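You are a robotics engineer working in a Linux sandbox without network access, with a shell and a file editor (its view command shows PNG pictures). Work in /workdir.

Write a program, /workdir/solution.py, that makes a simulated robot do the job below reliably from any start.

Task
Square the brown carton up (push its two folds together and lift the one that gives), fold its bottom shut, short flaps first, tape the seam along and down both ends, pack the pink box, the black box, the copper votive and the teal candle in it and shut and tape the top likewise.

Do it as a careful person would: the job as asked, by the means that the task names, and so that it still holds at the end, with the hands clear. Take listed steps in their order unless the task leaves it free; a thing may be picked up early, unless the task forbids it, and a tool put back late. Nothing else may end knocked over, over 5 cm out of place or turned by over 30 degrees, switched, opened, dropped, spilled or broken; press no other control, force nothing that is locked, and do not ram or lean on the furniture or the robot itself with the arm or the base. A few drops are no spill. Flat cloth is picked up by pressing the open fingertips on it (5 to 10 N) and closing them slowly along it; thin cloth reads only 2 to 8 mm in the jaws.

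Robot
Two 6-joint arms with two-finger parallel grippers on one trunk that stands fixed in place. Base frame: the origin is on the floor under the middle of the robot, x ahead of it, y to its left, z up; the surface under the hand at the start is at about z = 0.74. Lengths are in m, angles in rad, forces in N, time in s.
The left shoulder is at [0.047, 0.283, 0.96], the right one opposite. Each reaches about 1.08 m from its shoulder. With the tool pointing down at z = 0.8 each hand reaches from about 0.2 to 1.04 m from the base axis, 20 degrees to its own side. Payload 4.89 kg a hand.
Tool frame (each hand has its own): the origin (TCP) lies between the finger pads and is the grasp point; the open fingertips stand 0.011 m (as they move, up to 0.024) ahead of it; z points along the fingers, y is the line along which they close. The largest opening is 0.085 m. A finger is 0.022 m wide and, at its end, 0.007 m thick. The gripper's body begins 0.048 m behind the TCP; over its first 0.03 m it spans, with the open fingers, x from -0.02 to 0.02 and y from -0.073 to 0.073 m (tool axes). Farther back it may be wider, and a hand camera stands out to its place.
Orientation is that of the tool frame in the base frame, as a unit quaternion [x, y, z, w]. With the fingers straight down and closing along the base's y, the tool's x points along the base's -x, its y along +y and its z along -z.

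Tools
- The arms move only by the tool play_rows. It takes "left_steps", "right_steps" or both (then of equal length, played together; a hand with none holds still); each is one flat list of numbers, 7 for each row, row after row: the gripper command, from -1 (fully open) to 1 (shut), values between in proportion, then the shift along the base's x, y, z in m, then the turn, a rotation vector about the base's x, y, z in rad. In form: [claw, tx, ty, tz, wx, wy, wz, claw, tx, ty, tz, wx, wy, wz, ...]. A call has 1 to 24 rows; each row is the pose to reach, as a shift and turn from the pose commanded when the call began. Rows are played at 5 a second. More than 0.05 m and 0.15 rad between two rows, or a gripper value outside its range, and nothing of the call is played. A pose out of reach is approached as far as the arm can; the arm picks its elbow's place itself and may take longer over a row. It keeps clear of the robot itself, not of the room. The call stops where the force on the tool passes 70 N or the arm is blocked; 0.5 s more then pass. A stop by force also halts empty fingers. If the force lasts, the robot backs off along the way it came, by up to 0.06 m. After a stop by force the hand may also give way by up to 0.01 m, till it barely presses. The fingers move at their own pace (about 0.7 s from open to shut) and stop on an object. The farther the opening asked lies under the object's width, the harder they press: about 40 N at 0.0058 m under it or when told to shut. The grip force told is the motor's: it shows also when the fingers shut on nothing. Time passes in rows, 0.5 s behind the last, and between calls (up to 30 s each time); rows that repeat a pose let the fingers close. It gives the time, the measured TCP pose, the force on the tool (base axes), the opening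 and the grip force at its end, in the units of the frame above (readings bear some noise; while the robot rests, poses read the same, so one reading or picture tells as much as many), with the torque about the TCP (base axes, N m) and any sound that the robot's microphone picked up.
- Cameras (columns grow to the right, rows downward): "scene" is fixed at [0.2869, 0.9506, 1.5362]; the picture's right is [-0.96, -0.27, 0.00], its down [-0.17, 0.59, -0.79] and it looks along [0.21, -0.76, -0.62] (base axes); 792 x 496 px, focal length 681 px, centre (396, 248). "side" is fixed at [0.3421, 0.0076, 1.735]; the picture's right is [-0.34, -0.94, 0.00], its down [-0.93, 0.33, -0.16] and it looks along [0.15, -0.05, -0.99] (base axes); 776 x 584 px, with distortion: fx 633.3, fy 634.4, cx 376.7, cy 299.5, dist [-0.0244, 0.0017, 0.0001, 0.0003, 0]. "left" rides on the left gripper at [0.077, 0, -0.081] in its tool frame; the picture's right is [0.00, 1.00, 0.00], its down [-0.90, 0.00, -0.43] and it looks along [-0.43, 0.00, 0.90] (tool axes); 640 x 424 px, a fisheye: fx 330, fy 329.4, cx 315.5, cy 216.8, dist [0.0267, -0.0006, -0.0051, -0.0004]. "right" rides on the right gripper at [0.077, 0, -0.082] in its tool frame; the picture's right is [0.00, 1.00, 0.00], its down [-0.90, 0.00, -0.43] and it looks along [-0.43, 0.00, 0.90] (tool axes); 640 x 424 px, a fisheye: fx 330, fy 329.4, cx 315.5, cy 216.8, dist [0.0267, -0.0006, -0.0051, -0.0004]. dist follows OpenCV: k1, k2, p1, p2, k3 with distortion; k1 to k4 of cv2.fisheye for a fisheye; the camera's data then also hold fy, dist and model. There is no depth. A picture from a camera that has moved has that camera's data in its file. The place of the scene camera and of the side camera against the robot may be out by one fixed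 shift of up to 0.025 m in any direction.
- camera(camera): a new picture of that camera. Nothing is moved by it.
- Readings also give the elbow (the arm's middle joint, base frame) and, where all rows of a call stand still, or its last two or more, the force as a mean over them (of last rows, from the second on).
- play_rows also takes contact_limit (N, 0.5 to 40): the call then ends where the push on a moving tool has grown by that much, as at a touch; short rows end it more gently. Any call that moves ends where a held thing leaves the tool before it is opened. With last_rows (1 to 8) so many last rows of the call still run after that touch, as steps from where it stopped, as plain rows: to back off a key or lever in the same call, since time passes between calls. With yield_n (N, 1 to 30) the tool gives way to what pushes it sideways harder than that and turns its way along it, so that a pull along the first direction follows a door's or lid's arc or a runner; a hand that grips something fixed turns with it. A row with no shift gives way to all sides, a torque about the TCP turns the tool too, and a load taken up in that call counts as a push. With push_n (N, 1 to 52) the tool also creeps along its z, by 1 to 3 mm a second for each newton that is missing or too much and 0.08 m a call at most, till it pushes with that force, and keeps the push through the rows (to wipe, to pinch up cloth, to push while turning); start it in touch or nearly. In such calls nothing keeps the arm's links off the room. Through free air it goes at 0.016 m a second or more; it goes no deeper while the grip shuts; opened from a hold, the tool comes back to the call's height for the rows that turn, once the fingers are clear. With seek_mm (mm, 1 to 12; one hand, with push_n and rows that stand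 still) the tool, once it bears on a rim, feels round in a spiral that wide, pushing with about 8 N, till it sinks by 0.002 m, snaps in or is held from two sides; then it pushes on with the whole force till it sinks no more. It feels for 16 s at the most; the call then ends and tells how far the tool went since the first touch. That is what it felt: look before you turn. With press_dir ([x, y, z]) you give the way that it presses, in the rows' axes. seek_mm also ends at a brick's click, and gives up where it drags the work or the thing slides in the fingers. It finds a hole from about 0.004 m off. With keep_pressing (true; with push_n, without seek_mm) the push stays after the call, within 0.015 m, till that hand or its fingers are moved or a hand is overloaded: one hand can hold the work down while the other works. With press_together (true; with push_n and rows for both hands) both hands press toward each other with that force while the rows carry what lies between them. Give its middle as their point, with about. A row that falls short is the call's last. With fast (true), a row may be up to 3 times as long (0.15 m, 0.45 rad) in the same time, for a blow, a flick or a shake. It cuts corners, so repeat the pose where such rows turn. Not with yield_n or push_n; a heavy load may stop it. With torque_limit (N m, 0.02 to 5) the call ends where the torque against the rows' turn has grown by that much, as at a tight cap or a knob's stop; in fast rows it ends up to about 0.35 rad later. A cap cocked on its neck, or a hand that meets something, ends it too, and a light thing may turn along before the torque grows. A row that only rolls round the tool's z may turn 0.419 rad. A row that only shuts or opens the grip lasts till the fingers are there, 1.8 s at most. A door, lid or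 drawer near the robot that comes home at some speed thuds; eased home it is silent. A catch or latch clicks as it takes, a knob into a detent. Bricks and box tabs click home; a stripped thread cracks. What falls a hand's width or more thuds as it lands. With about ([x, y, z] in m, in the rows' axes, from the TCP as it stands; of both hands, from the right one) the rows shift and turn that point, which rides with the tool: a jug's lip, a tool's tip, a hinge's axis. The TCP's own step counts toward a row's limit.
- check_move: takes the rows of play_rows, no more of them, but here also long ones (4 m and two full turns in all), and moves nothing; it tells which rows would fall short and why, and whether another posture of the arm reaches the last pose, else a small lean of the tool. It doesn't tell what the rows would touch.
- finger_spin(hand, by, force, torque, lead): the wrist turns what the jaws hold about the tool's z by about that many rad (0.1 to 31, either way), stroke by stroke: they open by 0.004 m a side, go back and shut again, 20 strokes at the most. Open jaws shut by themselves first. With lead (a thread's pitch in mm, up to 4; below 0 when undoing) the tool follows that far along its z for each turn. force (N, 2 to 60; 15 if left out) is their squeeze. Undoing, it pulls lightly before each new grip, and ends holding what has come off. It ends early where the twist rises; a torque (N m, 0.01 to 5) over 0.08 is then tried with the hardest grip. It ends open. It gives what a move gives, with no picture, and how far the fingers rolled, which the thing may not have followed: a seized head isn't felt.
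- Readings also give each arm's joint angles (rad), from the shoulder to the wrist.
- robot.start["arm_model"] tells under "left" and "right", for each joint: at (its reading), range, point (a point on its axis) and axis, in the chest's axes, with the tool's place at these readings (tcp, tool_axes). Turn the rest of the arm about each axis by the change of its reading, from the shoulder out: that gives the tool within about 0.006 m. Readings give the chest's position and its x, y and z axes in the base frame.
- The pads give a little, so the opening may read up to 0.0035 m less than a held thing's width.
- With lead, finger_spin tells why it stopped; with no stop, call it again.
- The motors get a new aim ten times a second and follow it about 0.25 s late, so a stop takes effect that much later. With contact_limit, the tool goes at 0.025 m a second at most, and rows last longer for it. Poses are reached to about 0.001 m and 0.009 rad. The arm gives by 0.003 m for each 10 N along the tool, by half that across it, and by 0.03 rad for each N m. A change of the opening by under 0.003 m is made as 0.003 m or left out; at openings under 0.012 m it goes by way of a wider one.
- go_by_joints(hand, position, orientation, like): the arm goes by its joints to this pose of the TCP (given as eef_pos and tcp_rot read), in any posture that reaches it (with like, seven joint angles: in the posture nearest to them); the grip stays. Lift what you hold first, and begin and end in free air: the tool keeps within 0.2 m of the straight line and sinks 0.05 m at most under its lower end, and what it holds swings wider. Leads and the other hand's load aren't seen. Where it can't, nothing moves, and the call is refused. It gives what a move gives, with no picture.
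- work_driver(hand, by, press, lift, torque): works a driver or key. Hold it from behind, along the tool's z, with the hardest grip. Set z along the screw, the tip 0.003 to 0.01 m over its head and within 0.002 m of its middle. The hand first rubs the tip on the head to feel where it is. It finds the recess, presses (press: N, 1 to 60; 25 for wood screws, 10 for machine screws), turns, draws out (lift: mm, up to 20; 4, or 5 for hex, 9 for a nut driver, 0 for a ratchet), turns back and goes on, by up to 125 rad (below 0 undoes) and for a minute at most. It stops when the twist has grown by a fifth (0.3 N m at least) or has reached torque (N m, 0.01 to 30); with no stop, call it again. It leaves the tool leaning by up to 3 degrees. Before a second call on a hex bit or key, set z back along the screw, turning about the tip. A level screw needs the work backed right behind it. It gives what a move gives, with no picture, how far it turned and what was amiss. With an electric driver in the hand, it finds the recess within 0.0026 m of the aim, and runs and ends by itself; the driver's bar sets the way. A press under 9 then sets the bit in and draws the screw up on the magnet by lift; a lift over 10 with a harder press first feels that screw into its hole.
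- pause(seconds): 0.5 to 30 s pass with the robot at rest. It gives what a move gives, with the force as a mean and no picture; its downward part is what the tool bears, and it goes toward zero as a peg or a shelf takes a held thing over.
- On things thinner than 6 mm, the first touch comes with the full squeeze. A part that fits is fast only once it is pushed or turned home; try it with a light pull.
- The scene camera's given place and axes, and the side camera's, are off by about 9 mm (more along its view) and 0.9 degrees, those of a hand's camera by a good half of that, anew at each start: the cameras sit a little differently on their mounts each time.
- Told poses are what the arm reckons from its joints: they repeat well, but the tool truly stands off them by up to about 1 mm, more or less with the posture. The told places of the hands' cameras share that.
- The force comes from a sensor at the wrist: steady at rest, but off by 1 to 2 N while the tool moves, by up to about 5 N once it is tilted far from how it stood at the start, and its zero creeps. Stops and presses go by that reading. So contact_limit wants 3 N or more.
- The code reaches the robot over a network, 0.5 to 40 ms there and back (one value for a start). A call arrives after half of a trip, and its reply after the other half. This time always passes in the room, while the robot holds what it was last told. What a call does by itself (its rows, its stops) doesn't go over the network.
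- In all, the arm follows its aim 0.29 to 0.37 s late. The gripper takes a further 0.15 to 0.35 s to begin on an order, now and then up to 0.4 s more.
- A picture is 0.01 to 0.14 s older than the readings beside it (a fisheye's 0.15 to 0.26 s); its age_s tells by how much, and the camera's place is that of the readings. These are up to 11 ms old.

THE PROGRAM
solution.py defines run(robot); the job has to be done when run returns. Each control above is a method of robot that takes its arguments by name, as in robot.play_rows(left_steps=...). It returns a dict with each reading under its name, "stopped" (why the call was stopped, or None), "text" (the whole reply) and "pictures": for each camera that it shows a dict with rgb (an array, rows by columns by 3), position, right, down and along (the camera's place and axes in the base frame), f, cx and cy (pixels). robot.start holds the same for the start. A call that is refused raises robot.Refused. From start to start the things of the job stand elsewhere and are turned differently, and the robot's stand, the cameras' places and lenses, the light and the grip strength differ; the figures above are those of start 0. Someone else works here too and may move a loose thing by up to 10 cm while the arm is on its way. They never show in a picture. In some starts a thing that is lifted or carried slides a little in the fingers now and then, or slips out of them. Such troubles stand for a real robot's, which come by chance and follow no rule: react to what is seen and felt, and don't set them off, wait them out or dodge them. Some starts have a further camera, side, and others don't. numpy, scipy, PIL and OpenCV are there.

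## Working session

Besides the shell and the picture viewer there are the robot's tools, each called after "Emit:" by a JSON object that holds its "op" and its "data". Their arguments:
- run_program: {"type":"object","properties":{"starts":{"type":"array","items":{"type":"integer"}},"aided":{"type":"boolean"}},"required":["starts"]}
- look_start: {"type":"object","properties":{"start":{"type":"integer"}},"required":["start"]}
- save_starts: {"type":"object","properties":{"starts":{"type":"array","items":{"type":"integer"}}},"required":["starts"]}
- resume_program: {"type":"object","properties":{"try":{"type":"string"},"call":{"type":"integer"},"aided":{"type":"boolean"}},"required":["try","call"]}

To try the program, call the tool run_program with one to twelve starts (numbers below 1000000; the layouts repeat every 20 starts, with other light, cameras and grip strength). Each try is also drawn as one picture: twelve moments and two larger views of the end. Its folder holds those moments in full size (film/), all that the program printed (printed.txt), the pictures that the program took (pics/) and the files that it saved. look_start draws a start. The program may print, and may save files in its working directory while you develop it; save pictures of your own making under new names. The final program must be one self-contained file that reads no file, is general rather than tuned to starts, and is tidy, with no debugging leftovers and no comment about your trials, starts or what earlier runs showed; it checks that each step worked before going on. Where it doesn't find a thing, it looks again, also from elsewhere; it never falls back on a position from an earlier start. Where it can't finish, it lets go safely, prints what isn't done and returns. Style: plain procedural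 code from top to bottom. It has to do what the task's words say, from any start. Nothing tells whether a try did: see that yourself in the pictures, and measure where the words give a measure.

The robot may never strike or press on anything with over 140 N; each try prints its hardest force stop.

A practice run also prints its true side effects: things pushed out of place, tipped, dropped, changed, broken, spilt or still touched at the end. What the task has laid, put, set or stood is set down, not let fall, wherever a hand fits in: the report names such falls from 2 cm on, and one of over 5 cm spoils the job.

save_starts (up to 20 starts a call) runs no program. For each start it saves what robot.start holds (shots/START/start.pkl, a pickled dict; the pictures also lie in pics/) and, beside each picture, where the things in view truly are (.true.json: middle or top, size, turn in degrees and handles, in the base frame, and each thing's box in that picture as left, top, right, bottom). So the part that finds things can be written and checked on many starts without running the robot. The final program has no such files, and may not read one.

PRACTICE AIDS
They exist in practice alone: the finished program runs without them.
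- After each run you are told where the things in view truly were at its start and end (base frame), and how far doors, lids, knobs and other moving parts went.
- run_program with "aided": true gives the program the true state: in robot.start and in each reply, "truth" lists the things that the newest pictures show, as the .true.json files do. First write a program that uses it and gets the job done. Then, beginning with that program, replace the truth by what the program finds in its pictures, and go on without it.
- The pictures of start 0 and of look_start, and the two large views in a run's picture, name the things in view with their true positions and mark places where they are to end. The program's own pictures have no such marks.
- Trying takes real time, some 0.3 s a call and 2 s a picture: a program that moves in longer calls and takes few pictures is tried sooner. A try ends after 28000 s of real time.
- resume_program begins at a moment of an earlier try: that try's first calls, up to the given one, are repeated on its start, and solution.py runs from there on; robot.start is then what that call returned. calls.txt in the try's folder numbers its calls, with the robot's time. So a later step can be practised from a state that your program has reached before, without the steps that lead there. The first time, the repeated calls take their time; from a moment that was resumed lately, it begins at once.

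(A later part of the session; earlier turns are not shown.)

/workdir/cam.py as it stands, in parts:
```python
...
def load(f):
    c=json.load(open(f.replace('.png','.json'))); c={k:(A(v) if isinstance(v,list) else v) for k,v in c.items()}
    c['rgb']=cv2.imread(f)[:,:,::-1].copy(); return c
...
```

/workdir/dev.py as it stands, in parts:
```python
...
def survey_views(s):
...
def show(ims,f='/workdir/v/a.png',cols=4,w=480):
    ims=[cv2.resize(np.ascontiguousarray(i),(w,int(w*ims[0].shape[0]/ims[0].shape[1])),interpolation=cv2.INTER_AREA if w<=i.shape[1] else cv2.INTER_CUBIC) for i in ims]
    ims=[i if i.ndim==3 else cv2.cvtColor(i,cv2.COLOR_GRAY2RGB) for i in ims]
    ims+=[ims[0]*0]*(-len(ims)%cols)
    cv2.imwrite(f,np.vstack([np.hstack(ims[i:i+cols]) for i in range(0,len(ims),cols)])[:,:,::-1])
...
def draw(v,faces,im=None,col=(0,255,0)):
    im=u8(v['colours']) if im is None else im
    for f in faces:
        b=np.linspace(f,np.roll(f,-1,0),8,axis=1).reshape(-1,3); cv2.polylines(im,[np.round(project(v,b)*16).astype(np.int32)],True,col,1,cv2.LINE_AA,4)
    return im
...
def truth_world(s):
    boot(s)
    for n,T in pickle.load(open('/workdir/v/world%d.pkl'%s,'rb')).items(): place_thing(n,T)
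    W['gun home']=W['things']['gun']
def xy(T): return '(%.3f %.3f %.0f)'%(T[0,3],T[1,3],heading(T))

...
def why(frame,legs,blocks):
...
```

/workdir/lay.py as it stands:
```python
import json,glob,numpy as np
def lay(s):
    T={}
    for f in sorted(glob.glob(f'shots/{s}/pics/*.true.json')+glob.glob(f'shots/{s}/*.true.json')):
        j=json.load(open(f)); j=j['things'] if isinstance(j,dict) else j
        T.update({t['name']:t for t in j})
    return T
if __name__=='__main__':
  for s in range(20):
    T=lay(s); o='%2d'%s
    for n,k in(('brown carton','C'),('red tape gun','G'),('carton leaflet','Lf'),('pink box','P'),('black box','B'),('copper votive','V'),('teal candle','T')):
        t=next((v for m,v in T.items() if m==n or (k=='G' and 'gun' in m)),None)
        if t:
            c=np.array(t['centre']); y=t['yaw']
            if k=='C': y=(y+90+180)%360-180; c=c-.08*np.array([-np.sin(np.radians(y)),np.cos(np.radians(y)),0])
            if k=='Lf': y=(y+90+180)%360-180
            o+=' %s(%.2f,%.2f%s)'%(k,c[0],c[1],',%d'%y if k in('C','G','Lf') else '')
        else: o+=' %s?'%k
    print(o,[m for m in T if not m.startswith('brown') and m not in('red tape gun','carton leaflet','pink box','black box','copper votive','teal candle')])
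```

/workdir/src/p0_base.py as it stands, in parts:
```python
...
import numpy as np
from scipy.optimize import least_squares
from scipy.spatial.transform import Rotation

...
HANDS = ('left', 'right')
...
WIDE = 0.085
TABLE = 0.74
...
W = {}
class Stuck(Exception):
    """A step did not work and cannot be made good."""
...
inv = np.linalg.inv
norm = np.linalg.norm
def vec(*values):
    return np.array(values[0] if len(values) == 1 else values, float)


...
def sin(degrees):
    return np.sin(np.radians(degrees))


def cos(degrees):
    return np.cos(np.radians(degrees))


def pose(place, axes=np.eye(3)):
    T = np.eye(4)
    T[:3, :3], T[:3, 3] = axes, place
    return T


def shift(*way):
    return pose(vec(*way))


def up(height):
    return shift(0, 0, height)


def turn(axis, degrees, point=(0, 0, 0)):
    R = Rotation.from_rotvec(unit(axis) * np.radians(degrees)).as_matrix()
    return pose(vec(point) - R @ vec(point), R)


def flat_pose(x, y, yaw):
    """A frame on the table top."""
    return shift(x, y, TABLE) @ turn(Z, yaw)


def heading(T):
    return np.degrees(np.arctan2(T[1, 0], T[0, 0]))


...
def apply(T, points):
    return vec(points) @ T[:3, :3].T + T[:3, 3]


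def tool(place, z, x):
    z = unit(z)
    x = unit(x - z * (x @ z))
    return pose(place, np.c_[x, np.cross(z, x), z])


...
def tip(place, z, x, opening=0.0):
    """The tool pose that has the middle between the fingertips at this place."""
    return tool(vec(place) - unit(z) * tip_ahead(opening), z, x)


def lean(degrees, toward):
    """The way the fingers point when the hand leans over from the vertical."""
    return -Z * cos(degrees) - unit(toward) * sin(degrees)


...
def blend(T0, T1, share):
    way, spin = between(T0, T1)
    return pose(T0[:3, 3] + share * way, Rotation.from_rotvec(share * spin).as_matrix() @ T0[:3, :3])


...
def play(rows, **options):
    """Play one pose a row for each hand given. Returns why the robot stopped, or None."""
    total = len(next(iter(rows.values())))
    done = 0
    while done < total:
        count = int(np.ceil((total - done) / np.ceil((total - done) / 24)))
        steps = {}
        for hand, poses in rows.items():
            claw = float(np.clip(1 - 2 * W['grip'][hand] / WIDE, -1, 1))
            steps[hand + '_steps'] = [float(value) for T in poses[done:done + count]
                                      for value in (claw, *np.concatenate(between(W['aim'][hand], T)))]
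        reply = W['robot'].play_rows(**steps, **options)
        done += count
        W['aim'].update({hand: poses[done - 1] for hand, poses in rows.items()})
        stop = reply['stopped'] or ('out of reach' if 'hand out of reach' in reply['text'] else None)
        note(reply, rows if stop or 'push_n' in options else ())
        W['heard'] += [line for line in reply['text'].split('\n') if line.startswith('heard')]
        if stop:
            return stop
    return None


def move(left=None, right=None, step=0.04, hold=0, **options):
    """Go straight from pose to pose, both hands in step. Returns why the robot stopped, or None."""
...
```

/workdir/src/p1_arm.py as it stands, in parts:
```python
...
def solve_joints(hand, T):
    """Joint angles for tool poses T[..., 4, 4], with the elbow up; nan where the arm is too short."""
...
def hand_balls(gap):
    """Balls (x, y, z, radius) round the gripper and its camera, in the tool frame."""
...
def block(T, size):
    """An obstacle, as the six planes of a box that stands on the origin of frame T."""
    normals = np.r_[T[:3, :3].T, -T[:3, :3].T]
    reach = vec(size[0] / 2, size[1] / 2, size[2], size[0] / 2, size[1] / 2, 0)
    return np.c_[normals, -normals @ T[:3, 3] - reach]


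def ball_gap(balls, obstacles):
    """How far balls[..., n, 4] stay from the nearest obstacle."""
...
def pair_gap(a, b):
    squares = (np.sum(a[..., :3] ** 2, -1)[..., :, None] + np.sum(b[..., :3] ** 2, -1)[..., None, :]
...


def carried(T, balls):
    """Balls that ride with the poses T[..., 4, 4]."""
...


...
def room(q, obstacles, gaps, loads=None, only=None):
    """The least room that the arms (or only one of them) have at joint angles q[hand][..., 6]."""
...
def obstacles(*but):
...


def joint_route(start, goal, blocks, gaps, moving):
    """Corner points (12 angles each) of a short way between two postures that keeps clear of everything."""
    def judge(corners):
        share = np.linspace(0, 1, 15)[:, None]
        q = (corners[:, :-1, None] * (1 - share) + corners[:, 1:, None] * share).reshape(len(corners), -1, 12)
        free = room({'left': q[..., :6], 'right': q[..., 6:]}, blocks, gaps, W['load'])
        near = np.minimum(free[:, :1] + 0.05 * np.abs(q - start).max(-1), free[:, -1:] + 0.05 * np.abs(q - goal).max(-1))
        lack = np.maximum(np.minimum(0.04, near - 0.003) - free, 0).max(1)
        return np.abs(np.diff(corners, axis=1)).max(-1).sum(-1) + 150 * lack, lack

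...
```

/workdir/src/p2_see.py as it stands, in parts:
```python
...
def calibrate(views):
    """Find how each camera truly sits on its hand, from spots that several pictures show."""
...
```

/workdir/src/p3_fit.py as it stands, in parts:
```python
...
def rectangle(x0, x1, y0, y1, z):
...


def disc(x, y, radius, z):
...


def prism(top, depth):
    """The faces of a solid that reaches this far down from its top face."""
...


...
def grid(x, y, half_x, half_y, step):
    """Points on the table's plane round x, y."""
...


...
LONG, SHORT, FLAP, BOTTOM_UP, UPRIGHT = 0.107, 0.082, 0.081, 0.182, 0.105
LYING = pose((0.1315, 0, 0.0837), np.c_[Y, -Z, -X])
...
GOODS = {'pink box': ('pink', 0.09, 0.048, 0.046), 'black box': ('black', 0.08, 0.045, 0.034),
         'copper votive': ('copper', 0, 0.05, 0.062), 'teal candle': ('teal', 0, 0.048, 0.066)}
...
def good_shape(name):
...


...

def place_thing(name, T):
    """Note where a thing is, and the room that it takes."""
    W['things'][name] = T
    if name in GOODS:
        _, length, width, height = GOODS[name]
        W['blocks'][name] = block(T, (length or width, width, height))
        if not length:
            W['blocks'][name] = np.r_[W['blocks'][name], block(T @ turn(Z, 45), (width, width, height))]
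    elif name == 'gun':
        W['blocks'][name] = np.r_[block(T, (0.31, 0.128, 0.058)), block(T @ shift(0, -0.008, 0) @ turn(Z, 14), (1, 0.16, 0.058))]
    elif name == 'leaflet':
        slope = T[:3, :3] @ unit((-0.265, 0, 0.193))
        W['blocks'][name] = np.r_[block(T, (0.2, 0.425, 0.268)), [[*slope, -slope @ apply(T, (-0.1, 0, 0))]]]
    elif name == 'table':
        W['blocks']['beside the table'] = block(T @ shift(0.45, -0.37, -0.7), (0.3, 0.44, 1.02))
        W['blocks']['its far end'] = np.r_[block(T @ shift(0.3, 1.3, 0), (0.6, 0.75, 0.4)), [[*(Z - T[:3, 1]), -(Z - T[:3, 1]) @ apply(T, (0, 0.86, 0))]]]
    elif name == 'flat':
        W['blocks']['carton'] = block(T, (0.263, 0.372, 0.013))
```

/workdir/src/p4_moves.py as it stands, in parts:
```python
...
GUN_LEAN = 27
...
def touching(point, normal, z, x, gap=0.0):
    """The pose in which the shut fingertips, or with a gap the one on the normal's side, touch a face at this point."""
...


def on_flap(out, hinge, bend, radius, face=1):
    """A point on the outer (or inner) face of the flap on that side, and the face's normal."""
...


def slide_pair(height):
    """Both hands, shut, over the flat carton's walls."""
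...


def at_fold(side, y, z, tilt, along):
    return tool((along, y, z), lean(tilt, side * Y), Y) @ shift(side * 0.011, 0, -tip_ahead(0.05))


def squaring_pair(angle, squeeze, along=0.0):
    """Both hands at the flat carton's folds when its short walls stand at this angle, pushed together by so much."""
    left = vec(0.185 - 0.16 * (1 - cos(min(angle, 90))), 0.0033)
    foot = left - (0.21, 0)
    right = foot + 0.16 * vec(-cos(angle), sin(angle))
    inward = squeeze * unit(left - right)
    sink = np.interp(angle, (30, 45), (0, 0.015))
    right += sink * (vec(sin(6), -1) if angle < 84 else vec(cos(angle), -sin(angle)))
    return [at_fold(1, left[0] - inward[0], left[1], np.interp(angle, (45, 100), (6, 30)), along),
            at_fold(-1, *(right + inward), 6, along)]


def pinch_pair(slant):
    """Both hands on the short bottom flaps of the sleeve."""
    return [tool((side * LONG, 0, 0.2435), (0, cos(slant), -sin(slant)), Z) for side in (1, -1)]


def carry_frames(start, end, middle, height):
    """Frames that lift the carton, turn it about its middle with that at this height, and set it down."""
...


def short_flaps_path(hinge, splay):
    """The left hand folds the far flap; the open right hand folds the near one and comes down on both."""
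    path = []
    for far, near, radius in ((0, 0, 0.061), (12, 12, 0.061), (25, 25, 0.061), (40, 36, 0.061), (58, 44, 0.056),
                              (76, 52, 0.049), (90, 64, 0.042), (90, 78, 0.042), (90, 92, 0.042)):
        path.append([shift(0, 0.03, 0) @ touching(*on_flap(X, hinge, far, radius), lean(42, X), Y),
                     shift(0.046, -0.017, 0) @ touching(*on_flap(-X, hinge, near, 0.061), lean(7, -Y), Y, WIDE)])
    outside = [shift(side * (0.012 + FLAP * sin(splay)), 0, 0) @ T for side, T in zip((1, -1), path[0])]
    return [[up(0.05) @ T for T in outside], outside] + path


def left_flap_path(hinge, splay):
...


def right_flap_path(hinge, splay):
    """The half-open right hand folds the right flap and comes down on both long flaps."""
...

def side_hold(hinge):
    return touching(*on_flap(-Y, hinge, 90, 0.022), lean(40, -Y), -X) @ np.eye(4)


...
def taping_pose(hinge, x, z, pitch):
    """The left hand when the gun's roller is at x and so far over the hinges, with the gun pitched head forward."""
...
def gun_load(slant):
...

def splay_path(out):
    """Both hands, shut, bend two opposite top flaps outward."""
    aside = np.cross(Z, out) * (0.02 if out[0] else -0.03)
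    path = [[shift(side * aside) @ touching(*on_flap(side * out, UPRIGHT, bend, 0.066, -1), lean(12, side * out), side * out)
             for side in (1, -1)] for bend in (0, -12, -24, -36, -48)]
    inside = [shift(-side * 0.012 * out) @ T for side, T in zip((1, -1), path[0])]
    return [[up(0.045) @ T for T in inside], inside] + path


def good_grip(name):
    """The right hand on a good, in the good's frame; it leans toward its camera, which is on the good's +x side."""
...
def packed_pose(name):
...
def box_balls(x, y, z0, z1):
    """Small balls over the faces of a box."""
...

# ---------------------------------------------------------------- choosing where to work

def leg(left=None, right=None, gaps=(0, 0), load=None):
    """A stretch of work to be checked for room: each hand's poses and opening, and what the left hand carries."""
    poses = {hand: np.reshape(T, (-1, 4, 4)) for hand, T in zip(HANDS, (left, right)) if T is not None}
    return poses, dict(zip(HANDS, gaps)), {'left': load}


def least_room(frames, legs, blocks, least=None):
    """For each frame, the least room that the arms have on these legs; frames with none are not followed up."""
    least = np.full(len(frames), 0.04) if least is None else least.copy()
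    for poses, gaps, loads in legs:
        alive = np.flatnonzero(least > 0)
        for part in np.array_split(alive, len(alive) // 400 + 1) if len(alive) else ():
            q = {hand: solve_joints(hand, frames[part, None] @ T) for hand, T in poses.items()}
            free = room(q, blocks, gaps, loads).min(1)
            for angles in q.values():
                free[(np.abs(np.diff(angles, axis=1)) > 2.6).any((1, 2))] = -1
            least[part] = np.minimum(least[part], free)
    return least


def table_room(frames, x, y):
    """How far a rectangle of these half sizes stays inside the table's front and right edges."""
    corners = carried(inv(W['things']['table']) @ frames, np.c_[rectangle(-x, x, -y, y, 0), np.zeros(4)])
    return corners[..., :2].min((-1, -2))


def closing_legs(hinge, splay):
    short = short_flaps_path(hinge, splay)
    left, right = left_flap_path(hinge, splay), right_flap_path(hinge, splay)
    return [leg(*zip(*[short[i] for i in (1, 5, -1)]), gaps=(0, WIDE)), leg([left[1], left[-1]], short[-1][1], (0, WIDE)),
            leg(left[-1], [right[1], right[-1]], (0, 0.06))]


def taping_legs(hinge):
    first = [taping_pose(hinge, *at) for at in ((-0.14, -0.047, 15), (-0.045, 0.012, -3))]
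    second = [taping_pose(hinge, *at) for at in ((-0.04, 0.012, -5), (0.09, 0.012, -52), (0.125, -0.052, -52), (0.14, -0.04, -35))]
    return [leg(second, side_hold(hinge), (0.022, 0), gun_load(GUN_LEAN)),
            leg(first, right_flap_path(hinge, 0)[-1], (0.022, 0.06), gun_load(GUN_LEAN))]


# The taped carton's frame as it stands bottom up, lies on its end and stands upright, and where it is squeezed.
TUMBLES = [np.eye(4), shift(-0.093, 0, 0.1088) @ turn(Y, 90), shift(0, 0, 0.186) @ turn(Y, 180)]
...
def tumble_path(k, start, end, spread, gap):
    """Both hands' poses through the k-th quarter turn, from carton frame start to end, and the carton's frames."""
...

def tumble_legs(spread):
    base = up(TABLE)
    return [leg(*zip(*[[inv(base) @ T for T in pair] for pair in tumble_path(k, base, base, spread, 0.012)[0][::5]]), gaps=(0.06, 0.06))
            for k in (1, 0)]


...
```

```bash
cd /workdir; grep -h "stopped" runs/0*/printed.txt | cut -c1-100 | sed -E 's/row [0-9]+/row N/' | sort | uniq -c | sort -rn | head -8
python3 - <<'EOF'
s=open('src/p3_fit.py').read()
s=s.replace("W['blocks']['beside the table'] = block(T @ shift(0.45, -0.37, -0.7), (0.3, 0.44, 1.02))","W['blocks']['lamp beside it'] = block(T @ shift(0.46, -0.3, -0.7), (0.14, 0.38, 1.01))")
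open('src/p3_fit.py','w').write(s)

s=open('src/p0_base.py').read()
s=s.replace('''        if stop:
            return stop
    return None
''','''        if stop and 'held thing left' in stop and not any(hand in stop.split(':')[0] for hand in W['load']):
            row = done - count + int(stop.split()[3]) - 1
            return move(**{hand: poses[row:] for hand, poses in rows.items()}, step=0.049, **options)
        if stop:
            return stop
    return None
''')
open('src/p0_base.py','w').write(s)

s=open('src/p1_arm.py').read()
s=s.replace('''    def judge(corners):
''','''    only = None if moving.all() else HANDS[int(moving[6])]

    def judge(corners):
''').replace("blocks, gaps, W['load'])\n        near","blocks, gaps, W['load'], only)\n        near")
open('src/p1_arm.py','w').write(s)

s=open('src/p4_moves.py').read()
i=s.index("# ---------------------------------------------------------------- choosing where")
moves=s[:i]
moves=moves.replace('''def at_fold(side, y, z, tilt, along):
    return tool((along, y, z),''','''def at_fold(side, y, z, tilt):
    return tool((0, y, z),''').replace("def squaring_pair(angle, squeeze, along=0.0):","def squaring_pair(angle, squeeze):").replace("(6, 30)), along),\n            at_fold(-1, *(right + inward), 6, along)]","(6, 30))), at_fold(-1, *(right + inward), 6)]")
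moves=moves.replace("return touching(*on_flap(-Y, hinge, 90, 0.022), lean(40, -Y), -X) @ np.eye(4)","return tip((-0.02, -0.06, hinge + 0.003), lean(40, -Y), -X)")
moves=moves.replace('''def pinch_pair(slant):
    """Both hands on the short bottom flaps of the sleeve."""
    return [tool((side * LONG, 0, 0.2435), (0, cos(slant), -sin(slant)), Z) for side in (1, -1)]
''','''def pinch_pair(slant, back=0.0):
    """Both hands on the short bottom flaps of the sleeve, or so far short of them."""
    return [tool((side * LONG, 0, 0.2435), (0, cos(slant), -sin(slant)), Z) @ up(-back) for side in (1, -1)]
''')
moves=moves.replace('''def short_flaps_path(''','''def upend_frames(lying, standing):
    return carry_frames(lying @ LYING, standing, (0, 0, 0.1315), 0.185)


def short_flaps_path(''')
a=s.index("# The taped carton's frame"); b=s.index("def tumble_legs")
moves=moves.replace("def splay_path(",s[a:b]+"def splay_path(")
open('src/p4_moves.py','w').write(moves)
open('src/p6_plan.py','w').write('''# ---------------------------------------------------------------- choosing where to work

def leg(left=None, right=None, gaps=(0, 0), load=None):
    """A stretch of work to be checked for room: each hand's poses and opening, and what the left hand carries."""
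    poses = {hand: np.reshape(T, (-1, 4, 4)) for hand, T in zip(HANDS, (left, right)) if T is not None}
    return poses, dict(zip(HANDS, gaps)), {'left': load}


def least_room(frames, legs, blocks, least=None):
    """For each frame, the least room that the arms have on these legs; frames with none are not followed up."""
    least = np.full(len(frames), 0.04) if least is None else least.copy()
    for poses, gaps, loads in legs:
        alive = np.flatnonzero(least > 0)
        for part in np.array_split(alive, len(alive) // 400 + 1) if len(alive) else ():
            q = {hand: solve_joints(hand, frames[part, None] @ T) for hand, T in poses.items()}
            free = room(q, blocks, gaps, loads).min(1)
            for angles in q.values():
                free[(np.abs(np.diff(angles, axis=1)) > 2.6).any((1, 2))] = -1
            least[part] = np.minimum(least[part], free)
    return least


def low_balls(legs, bulk):
    """Those balls, of the hands on these legs and of the carton's bulk, that come low enough to meet a good."""
    balls = np.concatenate([bulk] + [carried(T, hand_balls(gaps[hand])).reshape(-1, 4) for poses, gaps, _ in legs for hand, T in poses.items()])
    return balls[balls[:, 2] - balls[:, 3] < 0.085]


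def goods_near(balls, margin):
    """For each good, whether it stands within this margin of balls[..., n, 4]."""
    return np.stack([ball_gap(balls, [W['blocks'][name]]) < margin for name in GOODS], -1)


def table_room(frames, x, y):
    """How far a rectangle of these half sizes stays inside the table's front and right edges."""
    corners = carried(inv(W['things']['table']) @ frames, np.c_[rectangle(-x, x, -y, y, 0), np.zeros(4)])
    return corners[..., :2].min((-1, -2))


def closing_legs(hinge, splay):
    short = short_flaps_path(hinge, splay)
    left, right = left_flap_path(hinge, splay), right_flap_path(hinge, splay)
    return [leg(*zip(*[short[i] for i in (1, 5, -1)]), gaps=(0, WIDE)), leg([left[1], left[-1]], short[-1][1], (0, WIDE)),
            leg(left[-1], [right[1], right[-1]], (0, 0.06))]


def taping_legs(hinge):
    first = [taping_pose(hinge, *at) for at in ((-0.14, -0.047, 15), (-0.045, 0.012, -3))]
    second = [taping_pose(hinge, *at) for at in ((-0.04, 0.012, -5), (0.09, 0.012, -52), (0.125, -0.052, -52), (0.14, -0.04, -35))]
    return [leg(second, side_hold(hinge), (0.022, 0), gun_load(GUN_LEAN)),
            leg(first, right_flap_path(hinge, 0)[-1], (0.022, 0.06), gun_load(GUN_LEAN))]


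def tumble_legs(spread):
    base = up(TABLE)
    return [leg(*zip(*[[inv(base) @ T for T in pair] for pair in tumble_path(k, base, base, spread, 0.012)[0][::5]]), gaps=(0.06, 0.06))
            for k in (1, 0)]


def packing_legs():
    splays = [leg(*zip(*splay_path(out)[1::5])) for out in (X, Y)]
    return splays + [leg(right=[up(h) @ packed_pose(name) @ good_grip(name) for h in (0, 0.2)], gaps=(0, 0.055)) for name in GOODS]


def choose_station():
    """Where to fold, tape and pack the carton, the way to squeeze it there, and the low balls of that work."""
    places = grid(0.54, 0.08, 0.2, 0.2, 0.02)
    frames = vec([pose(place) @ turn(Z, yaw) for place in places for yaw in range(-8, 49, 8)])
    fixed = obstacles('carton', *GOODS)
    bulk = np.r_[box_balls(0.125, 0.1, 0.01, 0.26), box_balls(0.145, 0.12, 0.15, 0.19), box_balls(0.145, 0.09, 0.02, 0.2)]
    least = np.minimum(table_room(frames, 0.12, 0.095), ball_gap(carried(frames, bulk), fixed)).clip(max=0.02)
    least = least_room(frames, taping_legs(UPRIGHT) + taping_legs(BOTTOM_UP), obstacles('carton', 'gun', *GOODS), least)
    legs = closing_legs(UPRIGHT, 25) + closing_legs(BOTTOM_UP, 0) + packing_legs()
    least = least_room(frames, legs, fixed, least)
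    options = []
    for spread in (45, 32):
        free = least_room(frames, tumble_legs(spread), fixed, least)
        around = uniform_filter(free.clip(0).reshape(21, 21, -1), 3, mode='constant').ravel()
        balls = low_balls(tumble_legs(spread) + taping_legs(BOTTOM_UP), bulk)
        for i in np.flatnonzero(free > 0):
            placed = carried(frames[i], balls)
            options.append((free[i] + around[i] - 0.006 * goods_near(placed, 0.012).sum(), frames[i], spread, placed, free[i], around[i]))
    if not options:
        raise Stuck('no place to work at')
    return max(options, key=lambda option: option[0])[1:]


def upend_room(lying, station, slant, blocks):
    """The least room while the sleeve is taken from where it lies to the station, and the low balls of that."""
    frames = upend_frames(lying, station)
    pairs = [[frames[0] @ T for T in pinch_pair(slant, 0.07)]] + [[frame @ T for T in pinch_pair(slant)] for frame in frames[:2] + frames[3::2] + frames[-1:]]
    legs = [leg(*zip(*pairs, [station @ T for T in pinch_pair(slant, 0.06)]), gaps=(0.03, 0.03))]
    bulk = carried(vec(frames), box_balls(0.11, 0.085, 0.002, 0.26))
    free = min(least_room(np.eye(4)[None], legs, blocks)[0], ball_gap(bulk[1:], blocks).min())
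    lowered = [({hand: up(-TABLE) @ T for hand, T in poses.items()}, gaps, loads) for poses, gaps, loads in legs]
    return free, low_balls(lowered, bulk[1:].reshape(-1, 4) - (0, 0, TABLE, 0)) + (0, 0, TABLE, 0)


SLANTS = (45, 55, 65)
SQUARED = shift(0, -0.073, 0)


def choose_opening_place(flat, station, taken):
    """Where to square the flat carton up, as near as may be to where it lies, and the goods that are then in the way."""
    frames = vec([pose(place) @ turn(Z, heading(flat) + spin) for place in grid(*flat[:2, 3], 0.16, 0.14, 0.02) for spin in range(-32, 33, 8)])
    way, spin = norm(frames[:, :2, 3] - flat[:2, 3], axis=1), np.tile(np.abs(range(-32, 33, 8)), len(frames) // 9)
    slid = way + spin > 1e-6
    fixed = obstacles('carton', *GOODS)
    sheet = np.c_[np.concatenate([np.linspace(a, b, 14) for face in [rectangle(-0.131, 0.131, -0.185, 0.185, 0.006)]
                                  for a, b in zip(face, np.roll(face, -1, 0))]), np.zeros(56)]
    arcs = [squaring_pair(2, -0.006)] + [squaring_pair(angle, 0) for angle in (14, 45, 100)]
    legs = [leg(*zip(*arcs), gaps=(0.05, 0.05)), leg(right=[squaring_pair(angle, 0)[1] for angle in (70, 125, 155)], gaps=(0, 0.05))]
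    least = np.where(slid, ball_gap(carried(frames, sheet), fixed) - 0.006, 1)
    least = least_room(frames, legs, fixed, np.minimum(least, table_room(frames, 0.07, 0.19)).clip(max=0.02))
    least[slid] = least_room(frames, [leg(*slide_pair(0.01))], fixed, least)[slid] - 0.006
    alive = np.flatnonzero(least > 0.002)
    near = goods_near(carried(frames[alive], low_balls(legs, sheet[:0])), 0.004)
    near[slid[alive]] |= goods_near(carried(frames[alive][slid[alive]], low_balls(legs, sheet)), 0.008)
    for share in (0.25, 0.5, 0.75):
        passing = vec([blend(flat, T, share) for T in frames[alive]]).reshape(-1, 4, 4)
        near |= goods_near(carried(passing, sheet), 0.0) & slid[alive, None]
    costs = slid[alive] + 8 * way[alive] + 0.02 * spin[alive] + 1.5 * (near & ~taken).sum(1) + 60 * (0.012 - least[alive]).clip(0)
    options = []
    for k in np.argsort(costs):
        if options and costs[k] > min(option[0] for option in options):
            break
        frame = frames[alive[k]]
        free, balls = max((upend_room(frame @ SQUARED, station, slant, fixed) for slant in SLANTS), key=lambda found: found[0])
        if free > 0.004 and ball_gap(carried(blend(flat, frame, 0.5), sheet), fixed) > -0.002:
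            more = goods_near(balls, 0.008) & ~near[k]
            options.append((costs[k] + 1.5 * (more & ~taken).sum() + 100 * max(0.015 - free, 0), frame, near[k] | more,
                            np.r_[balls, carried(frame, low_balls(legs, sheet))], least[alive[k]], free))
    if not options:
        raise Stuck('no place to square the carton up at')
    return min(options, key=lambda option: option[0])[1:]


''')
s=open('src/p0_base.py').read()
s=s.replace("from scipy.optimize","from scipy.ndimage import uniform_filter\nfrom scipy.optimize")
open('src/p0_base.py','w').write(s)
EOF
cat > t2.py <<'EOF'
exec(open('dev.py').read())
for s in map(int,sys.argv[1:]):
    truth_world(s); t=time.time(); o=str(s)
    try:
        S,sp,b,f,a=choose_station(); tk=goods_near(b,.012); o+=' st %s %d room %.3f %.3f move %s'%(xy(S),sp,f,a,tk*1)
        P,near,b2,f1,f2=choose_opening_place(W['things']['flat'],S,tk); o+=' | slide %s room %.3f %.3f move %s'%(xy(inv(W['things']['flat'])@P),f1,f2,near*1)
    except Stuck as e: o+=' '+str(e)
    print(o,'%.1fs'%(time.time()-t))
EOF
cat > par <<'EOF'
#!/bin/bash
export OMP_NUM_THREADS=1 OPENBLAS_NUM_THREADS=1
(python3 $1 0 1 2 3 4 5 6 7 8 9 > v/o1.txt 2>&1 &  python3 $1 10 11 12 13 14 15 16 17 18 19 > v/o2.txt 2>&1; wait); cat v/o1.txt v/o2.txt
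EOF
chmod +x par; ./par t2.py
```

```text
      7 dict_keys(['stopped', 'text', 'time', 'left_eef_pos', 'left_tcp_rot', 'left_contact_force', 'left_ft
      4   stopped: stopped in row N (right hand): the force on the tool changed by as much as 
      3   stopped: stopped in row N (right hand): the held thing left the tool; the commanded 
      2   stopped: stopped in row N (right hand): the force on the tool changed by as much as was asked; the
      2   stopped: stopped in row N (left hand): the force on the tool changed by as much as was asked; the 
      1 touch r t=6.6 l p[0.5449, 0.2004, 0.7876] F[-0.5, 0.1, 0.6] T[0.0, -0.07, 0.01] o0.0603 r p[0.5453, 
      1 touch l t=8.3 l p[0.5449, 0.2006, 0.7707] F[-0.4, -0.3, 0.5] T[0.05, -0.07, -0.02] o0.0603 r p[0.545
      1 slid t=9.1 l p[0.5448, 0.3001, 0.9678] F[-1.0, -0.1, -0.4] T[0.04, -0.14, 0.01] o0.0603 r p[0.5449, 
0 st (0.520 0.060 16) 45 room 0.020 0.015 move [0 0 0 0] | slide (-0.000 -0.040 0) room 0.012 0.040 move [0 0 1 0] 2.4s
1 st (0.540 0.100 16) 32 room 0.020 0.013 move [0 0 0 0] | slide (0.000 0.000 0) room 0.012 0.037 move [0 0 0 0] 2.6s
2 st (0.520 0.120 24) 32 room 0.018 0.011 move [0 0 0 0] | slide (0.000 0.000 -0) room 0.003 0.040 move [0 1 0 0] 3.2s
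3 no place to work at 0.9s
4 st (0.440 0.040 16) 32 room 0.020 0.009 move [0 0 0 0] | slide (0.000 0.000 -16) room 0.010 0.012 move [0 0 0 0] 2.9s
5 st (0.520 0.100 24) 32 room 0.020 0.014 move [0 1 0 0] | slide (0.020 -0.020 0) room 0.009 0.021 move [0 1 0 0] 2.4s
6 st (0.480 0.080 24) 32 room 0.018 0.006 move [0 0 0 0] | slide (-0.014 0.042 -0) room 0.012 0.034 move [0 0 0 0] 2.3s
7 st (0.520 0.080 16) 32 room 0.020 0.015 move [0 0 0 0] | slide (0.000 0.000 0) room 0.018 0.040 move [0 0 0 1] 2.7s
8 st (0.480 0.080 16) 32 room 0.019 0.009 move [0 0 0 0] | slide (-0.060 -0.040 8) room 0.009 0.012 move [0 0 0 0] 2.7s
9 st (0.580 0.080 16) 32 room 0.017 0.003 move [0 0 0 0] | slide (-0.087 -0.022 32) room 0.003 0.032 move [0 0 0 0] 1.9s
10 st (0.480 0.120 32) 32 room 0.015 0.004 move [1 0 0 1] | slide (-0.000 0.000 24) room 0.009 0.019 move [1 0 0 0] 3.0s
11 st (0.500 0.120 24) 32 room 0.019 0.006 move [1 0 0 0] | slide (0.029 -0.066 0) room 0.012 0.012 move [1 0 0 0] 3.1s
12 st (0.500 0.160 0) 32 room 0.020 0.007 move [0 0 0 0] | slide (0.016 0.037 0) room 0.012 0.036 move [0 0 0 0] 2.8s
13 st (0.440 0.080 -8) 45 room 0.020 0.007 move [0 0 0 0] | slide (0.042 -0.014 8) room 0.009 0.026 move [0 0 0 0] 2.9s
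14 st (0.580 0.080 16) 32 room 0.017 0.003 move [0 0 0 0] | slide (-0.028 -0.028 16) room 0.009 0.032 move [0 1 0 0] 1.9s
15 st (0.480 0.080 24) 32 room 0.018 0.010 move [0 0 0 0] | slide (0.020 -0.020 32) room 0.003 0.012 move [0 0 0 0] 2.4s
16 st (0.400 0.020 16) 32 room 0.017 0.006 move [0 0 0 0] | slide (0.099 -0.024 0) room 0.012 0.012 move [1 0 0 0] 2.4s
17 st (0.520 0.080 16) 45 room 0.020 0.016 move [0 0 0 0] | slide (0.000 0.000 -0) room 0.005 0.040 move [0 0 0 0] 3.2s
18 st (0.480 0.040 16) 32 room 0.020 0.015 move [0 0 0 0] | slide (0.000 -0.000 -0) room 0.018 0.036 move [0 0 0 0] 2.5s
19 st (0.460 0.100 32) 32 room 0.007 0.002 move [0 0 0 0] | slide (0.005 -0.019 8) room 0.012 0.012 move [0 1 1 0] 2.8s
```

```bash
cd /workdir; python3 - <<'EOF'
s=open('src/p3_fit.py').read()
a=s.index("def place_thing")
s=s[:a]+'''def hull(T, points):
    """An obstacle, as the planes round these points of frame T."""
    return np.unique(ConvexHull(apply(T, points)).equations.round(6), axis=0)


def place_thing(name, T):
    """Note where a thing is, and the room that it takes."""
    W['things'][name] = T
    if name in GOODS:
        top = good_shape(name)[0] if GOODS[name][1] else disc(0, 0, GOODS[name][2] * 0.53, GOODS[name][3])[::3]
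        W['blocks'][name] = hull(T, np.r_[top, top * (1, 1, 0)])
    elif name == 'gun':
        rim = (-0.155, -0.031), (-0.155, -0.005), (0.02, 0.066), (0.06, 0.066), (0.1, 0.03), (0.158, -0.04), (0.15, -0.067)
        W['blocks'][name] = hull(T, [(x, y, z) for x, y in rim for z in (0, 0.058)])
    elif name == 'leaflet':
        W['blocks'][name] = hull(T, np.r_[rectangle(-0.1, 0.1, -0.212, 0.212, 0), rectangle(0.09, 0.1, -0.212, 0.212, 0.268)])
    elif name == 'table':
        W['blocks']['lamp beside it'] = block(T @ shift(0.46, -0.3, -0.7), (0.14, 0.38, 1.01))
        W['blocks']['its far end'] = hull(T, np.r_[rectangle(0, 0.6, 0.86, 1.7, 0), rectangle(0, 0.6, 1.15, 1.7, 0.35)])
    elif name == 'flat':
        W['blocks']['carton'] = block(T, (0.263, 0.372, 0.013))


'''
open('src/p3_fit.py','w').write(s)
s=open('src/p0_base.py').read()
s=s.replace("from scipy.spatial.transform","from scipy.spatial import ConvexHull\nfrom scipy.spatial.transform")
open('src/p0_base.py','w').write(s)
EOF
cat >> dev.py <<'EOF'
def why2(s,*fr,lim=15):
  import io,contextlib
  truth_world(s); bl=[n for n in W['blocks'] if n!='carton' and n not in GOODS]
  for f in fr:
    F=flat_pose(*f); b=io.StringIO()
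    with contextlib.redirect_stdout(b):
        why(F,taping_legs(UPRIGHT)+taping_legs(BOTTOM_UP),[n for n in bl if n!='gun']); why(F,closing_legs(UPRIGHT,25)+closing_legs(BOTTOM_UP,0)+packing_legs()+tumble_legs(32)+tumble_legs(45),bl)
    names='tU2 tU1 tB2 tB1 cU0 cU1 cU2 cB0 cB1 cB2 spX spY p0 p1 p2 p3 t32b t32a t45b t45a'.split()
    bad=lambda l:[x for x in l.replace(' =','=').split()[2:] if '=' in x and float(x.split('=')[1])<lim]
    print(' ',f,'table %.3f'%table_room(F[None],.11,.085)[0],' | '.join(n+' '+' '.join(bad(l)) for n,l in zip(names,b.getvalue().split('\n')) if bad(l)))
EOF
cat > t3.py <<'EOF'
exec(open('dev.py').read())
why2(3,(.6,.04,16),(.6,.02,8),(.58,.02,8),(.58,.03,24),(.56,0,16),(.6,.05,0),(.62,.06,0),(.62,.07,16),(.62,.07,32))
why2(19,(.46,.1,32),(.45,.06,16),(.44,.04,16),(.46,.02,16))
EOF
python3 t3.py
```

```text
  (0.6, 0.04, 16) table 0.023 tU2 be=-3 | cU0 lj1=-1000 | cB0 lj1=-1000 | t32b be=-31 | t32a be=-17 | t45b be=-67 | t45a be=-51
  (0.6, 0.02, 8) table 0.031 tU2 be=-43 | cU0 lj1=-1000 | cB0 lj1=-1000 | t32b be=-13 | t32a be=3 | t45b be=-48 | t45a be=-30
  (0.58, 0.02, 8) table 0.017 tU2 be=-41 | cU0 lj1=-1000 | cB0 lj1=-1000 | t32b be=-0 | t45b be=-34 | t45a be=-16
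  (0.58, 0.03, 24) table 0.025 tU2 be=5 lj4=8 | tB2 lj4=8 | t32b be=-45 | t32a be=-32 | t45b be=-80 | t45a be=-66
  (0.56, 0, 16) table 0.023 tU2 be=-30 lj4=13 | tB2 lj4=13 | t32b be=-17 | t32a be=-1 | t45b be=-50 | t45a be=-33
  (0.6, 0.05, 0) table 0.006 tU2 lj1=-1000 | tB2 lj1=-1000 | cU0 lj1=-1000 | cB0 lj1=-1000 | t32b be=-5 | t45b be=-42 | t45a be=3
  (0.62, 0.06, 0) table 0.013 tU2 lj1=-1000 | tB2 lj1=-1000 | cU0 lj1=-1000 | cB0 lj1=-1000 | t32b be=-3 | t45b be=-39 | t45a be=-4
  (0.62, 0.07, 16) table 0.016 tB1 rj2=-36 | cU0 lj1=-1000 | cB0 lj1=-1000 | cB2 rj2=-36 | t32b be=-34 | t32a be=-19 | t45b be=-53 | t45a be=-56
  (0.62, 0.07, 32) table 0.036 tU2 lj4=6 | tU1 pair=5 | tB2 lj4=6 | tB1 rj1=-1000 | cU2 rj2=10 | cB2 rj1=-1000 | t32b rj1=-1000 | t32a rj1=-1000 | t45b be=-35 rj2=1 | t45a rj1=-1000
  (0.46, 0.1, 32) table 0.126 tU2 lj4=13 | tB2 lj4=13 | cU1 lj2=7 lown=13 | t45b lown=-28 lj3=-24 | t45a lown=-39 lj3=-16
  (0.45, 0.06, 16) table 0.125 tU2 l:leaflet=1 | t45b be=-1 | t45a lown=4 lj2=5 be=9
  (0.44, 0.04, 16) table 0.115 tU2 l:leaflet=11 | t45b be=-19 | t45a be=-10 lown=6 lj2=11
  (0.46, 0.02, 16) table 0.135 tU2 l:leaflet=-2 | t32b be=9 | t45b be=-38 | t45a be=-28
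```

```bash
cd /workdir; sed -i 's/block(T @ shift(0.46, -0.3, -0.7), (0.14, 0.38, 1.01))/block(T @ shift(0.455, -0.28, -0.7), (0.05, 0.34, 1.0))/' src/p3_fit.py; ./par t2.py; cat > t3.py <<'EOF'
exec(open('dev.py').read())
V,T=survey_views(3); calibrate(V); truth_world(3) if 0 else None
TF=pickle.load(open('v/world3.pkl','rb'))['table']
f=[apply(TF@shift(.455,-.28,0),x) for x in prism(rectangle(-.025,.025,-.17,.17,.3),.24)]
show([draw(v,f) for v in (V[1],V[2],V[3],V[7])],cols=2,w=560)
EOF
python3 t3.py
```

```text
0 st (0.520 0.060 16) 45 room 0.020 0.015 move [0 0 0 0] | slide (0.000 0.000 0) room 0.013 0.040 move [0 0 1 0] 2.6s
1 st (0.540 0.100 16) 32 room 0.020 0.014 move [0 0 0 0] | slide (0.000 0.000 0) room 0.016 0.037 move [0 0 0 0] 2.9s
2 st (0.520 0.120 24) 32 room 0.020 0.010 move [0 0 0 0] | slide (0.000 0.000 -0) room 0.015 0.040 move [0 1 0 0] 3.6s
3 no place to work at 0.9s
4 st (0.440 0.040 16) 32 room 0.020 0.009 move [0 0 0 0] | slide (0.000 0.000 -16) room 0.012 0.012 move [0 0 0 0] 2.7s
5 st (0.520 0.100 24) 32 room 0.020 0.014 move [0 1 0 0] | slide (0.020 -0.020 0) room 0.012 0.021 move [0 1 0 0] 2.9s
6 st (0.480 0.080 24) 32 room 0.018 0.006 move [0 0 0 0] | slide (-0.014 0.042 -0) room 0.012 0.034 move [0 0 0 0] 2.8s
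7 st (0.500 0.060 16) 32 room 0.020 0.015 move [0 0 0 0] | slide (0.000 0.000 0) room 0.018 0.040 move [0 0 0 1] 2.8s
8 st (0.500 0.100 24) 32 room 0.020 0.008 move [0 0 0 0] | slide (-0.000 0.000 0) room 0.015 0.012 move [0 0 0 0] 2.2s
9 st (0.580 0.080 16) 32 room 0.017 0.004 move [0 0 0 0] | slide (-0.100 -0.007 8) room 0.009 0.040 move [0 0 0 0] 1.9s
10 st (0.420 0.020 8) 32 room 0.020 0.006 move [1 0 1 1] | slide (-0.000 0.000 24) room 0.012 0.019 move [1 0 0 1] 2.9s
11 st (0.500 0.120 24) 32 room 0.018 0.007 move [1 0 0 0] | slide (0.036 -0.027 8) room 0.012 0.012 move [1 0 0 0] 3.2s
12 st (0.500 0.160 0) 32 room 0.020 0.007 move [0 0 0 0] | slide (0.016 0.037 0) room 0.012 0.036 move [0 0 0 0] 2.7s
13 st (0.440 0.080 -8) 45 room 0.020 0.007 move [0 0 0 0] | slide (0.042 -0.014 8) room 0.012 0.026 move [0 0 0 0] 3.0s
14 st (0.560 0.060 16) 32 room 0.017 0.006 move [0 0 0 0] | slide (0.000 -0.000 -0) room 0.014 0.040 move [0 1 0 0] 2.3s
15 st (0.480 0.080 24) 32 room 0.018 0.009 move [0 0 0 0] | slide (0.040 -0.019 8) room 0.012 0.012 move [0 0 0 0] 3.3s
16 st (0.400 0.020 16) 32 room 0.017 0.006 move [0 0 0 0] | slide (0.000 0.000 0) room 0.015 0.011 move [1 0 0 0] 1.5s
17 st (0.520 0.080 16) 45 room 0.020 0.016 move [0 0 0 0] | slide (0.000 0.000 -0) room 0.015 0.040 move [0 0 0 0] 2.7s
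18 st (0.480 0.040 16) 32 room 0.020 0.014 move [0 0 0 0] | slide (0.000 -0.000 -0) room 0.018 0.036 move [0 0 0 0] 2.0s
19 st (0.420 0.040 16) 32 room 0.015 0.005 move [0 1 0 1] | slide (-0.058 -0.015 16) room 0.012 0.012 move [0 1 0 0] 2.1s
```

View /workdir/v/a.png

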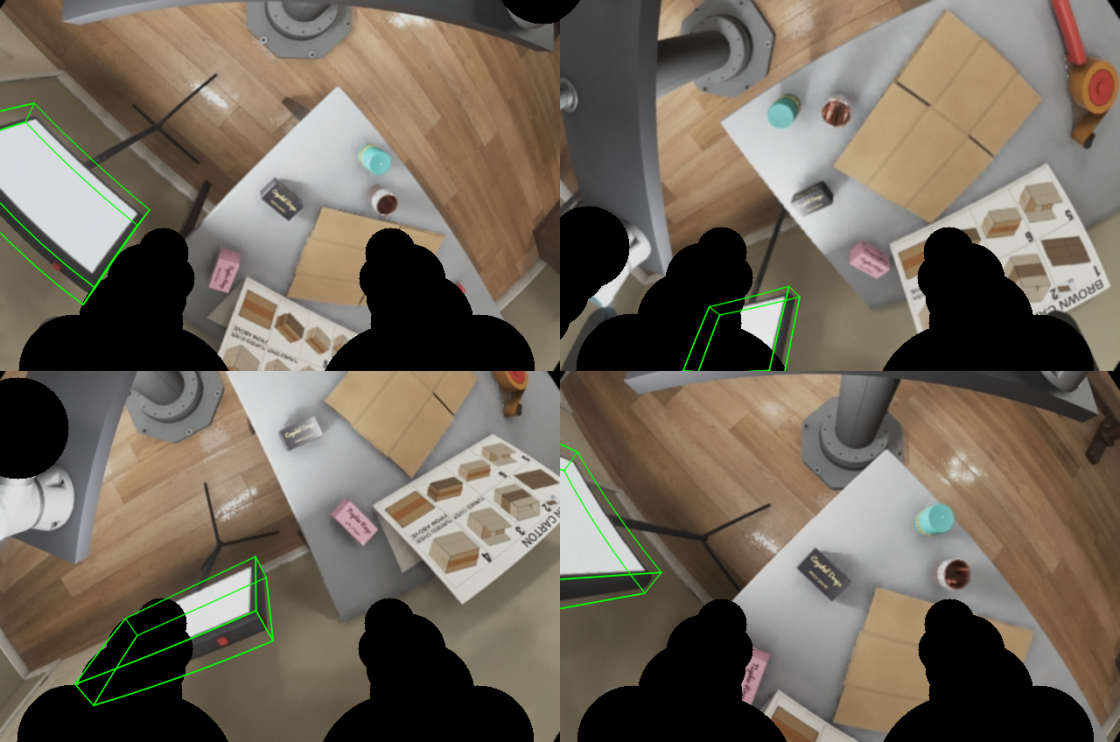

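```bash
cd /workdir; cat > t3.py <<'EOF'
exec(open('dev.py').read())
why2(3,(.58,.02,16),(.58,.02,24),(.56,0,16),(.58,.04,16),(.58,.04,24),(.56,.02,24),(.56,.0,8),(.54,-.02,16),lim=12)
EOF
python3 t3.py
```

```text
  (0.58, 0.02, 16) table 0.023 tU2 be=-21 | cU0 lj1=-1000 | cB0 lj2=-36 | t45b be=-19 | t45a be=-2
  (0.58, 0.02, 24) table 0.032 tU2 be=-3 lj4=7 | tB2 lj4=7 | t32b be=-8 | t32a be=5 | t45b be=-43 | t45a be=-29
  (0.56, 0, 16) table 0.023 tU2 be=-16 | t45b be=-10 | t45a be=7
  (0.58, 0.04, 16) table 0.009 tU2 be=-13 | cU0 lj2=-28 | cB0 lj2=4 | t45b be=-13 | t45a be=3
  (0.58, 0.04, 24) table 0.018 tU2 lj4=9 | tB2 lj4=9 | t32b be=-1 | t45b be=-36 | t45a be=-23
  (0.56, 0.02, 24) table 0.018 tU2 be=-12 lj4=7 | tB2 lj4=7 | t32b be=6 | t45b be=-29 | t45a be=-15
  (0.56, 0.0, 8) table 0.017 tU2 be=5 | cU0 lj1=-1000 | cB0 lj1=-1000 | t45b be=-10
  (0.54, -0.02, 16) table 0.011 tU2 be=-11 lj4=10 | tB2 lj4=10 | t45b be=-6
```

```bash
cd /workdir; cat > t3.py <<'EOF'
exec(open('dev.py').read())
for ln,tw,x in ((40,(0,-1,0),-X),(40,(-.4,-1,0),-X),(42,(-.7,-1,0),vec(-1,.3,0)),(22,(0,-1,0),-Y),(25,(-.5,-1,0),vec(-.5,-1,0))):
    side_hold=lambda hinge: tip((-0.02,-0.06,hinge+0.003),lean(ln,tw),x)
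    P=taping_legs(UPRIGHT)[0][0]['left']; P=vec([blend(P[0],P[1],k) for k in np.linspace(0,1,8)])
    g=pair_gap(carried(P,np.r_[hand_balls(.022),gun_load(27)]),carried(side_hold(UPRIGHT),hand_balls(0))[None]).min()
    o='%s %s gap %.3f'%(ln,tw,g)
    for s in (3,9,19,10,0):
        truth_world(s)
        try: S,sp,b,f,a=choose_station(); o+=' | %d %s %.3f %.3f'%(s,xy(S),f,a)
        except Stuck: o+=' | %d none'%s
    print(o)
EOF
python3 t3.py
```

```text
40 (0, -1, 0) gap 0.010 | 3 none | 9 (0.580 0.080 16) 0.017 0.004 | 19 (0.420 0.040 16) 0.015 0.005 | 10 (0.420 0.020 8) 0.020 0.006 | 0 (0.520 0.060 16) 0.020 0.015
40 (-0.4, -1, 0) gap 0.005 | 3 (0.560 0.000 16) 0.009 0.001 | 9 (0.580 0.080 16) 0.017 0.004 | 19 (0.420 0.040 16) 0.015 0.005 | 10 (0.480 0.120 32) 0.015 0.004 | 0 (0.540 0.080 16) 0.018 0.015
42 (-0.7, -1, 0) gap 0.004 | 3 (0.560 0.000 16) 0.009 0.001 | 9 (0.580 0.080 16) 0.016 0.003 | 19 (0.420 0.040 16) 0.015 0.005 | 10 (0.480 0.120 32) 0.015 0.004 | 0 (0.540 0.080 16) 0.016 0.014
22 (0, -1, 0) gap -0.005 | 3 (0.560 0.000 16) 0.009 0.001 | 9 (0.580 0.080 16) 0.017 0.004 | 19 (0.420 0.040 16) 0.015 0.005 | 10 (0.420 0.020 8) 0.020 0.006 | 0 (0.520 0.060 16) 0.020 0.015
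25 (-0.5, -1, 0) gap -0.002 | 3 (0.560 0.000 16) 0.007 0.001 | 9 (0.580 0.080 16) 0.007 0.002 | 19 (0.460 0.100 32) 0.007 0.001 | 10 (0.500 0.160 32) 0.004 0.000 | 0 (0.540 0.080 24) 0.007 0.007
```

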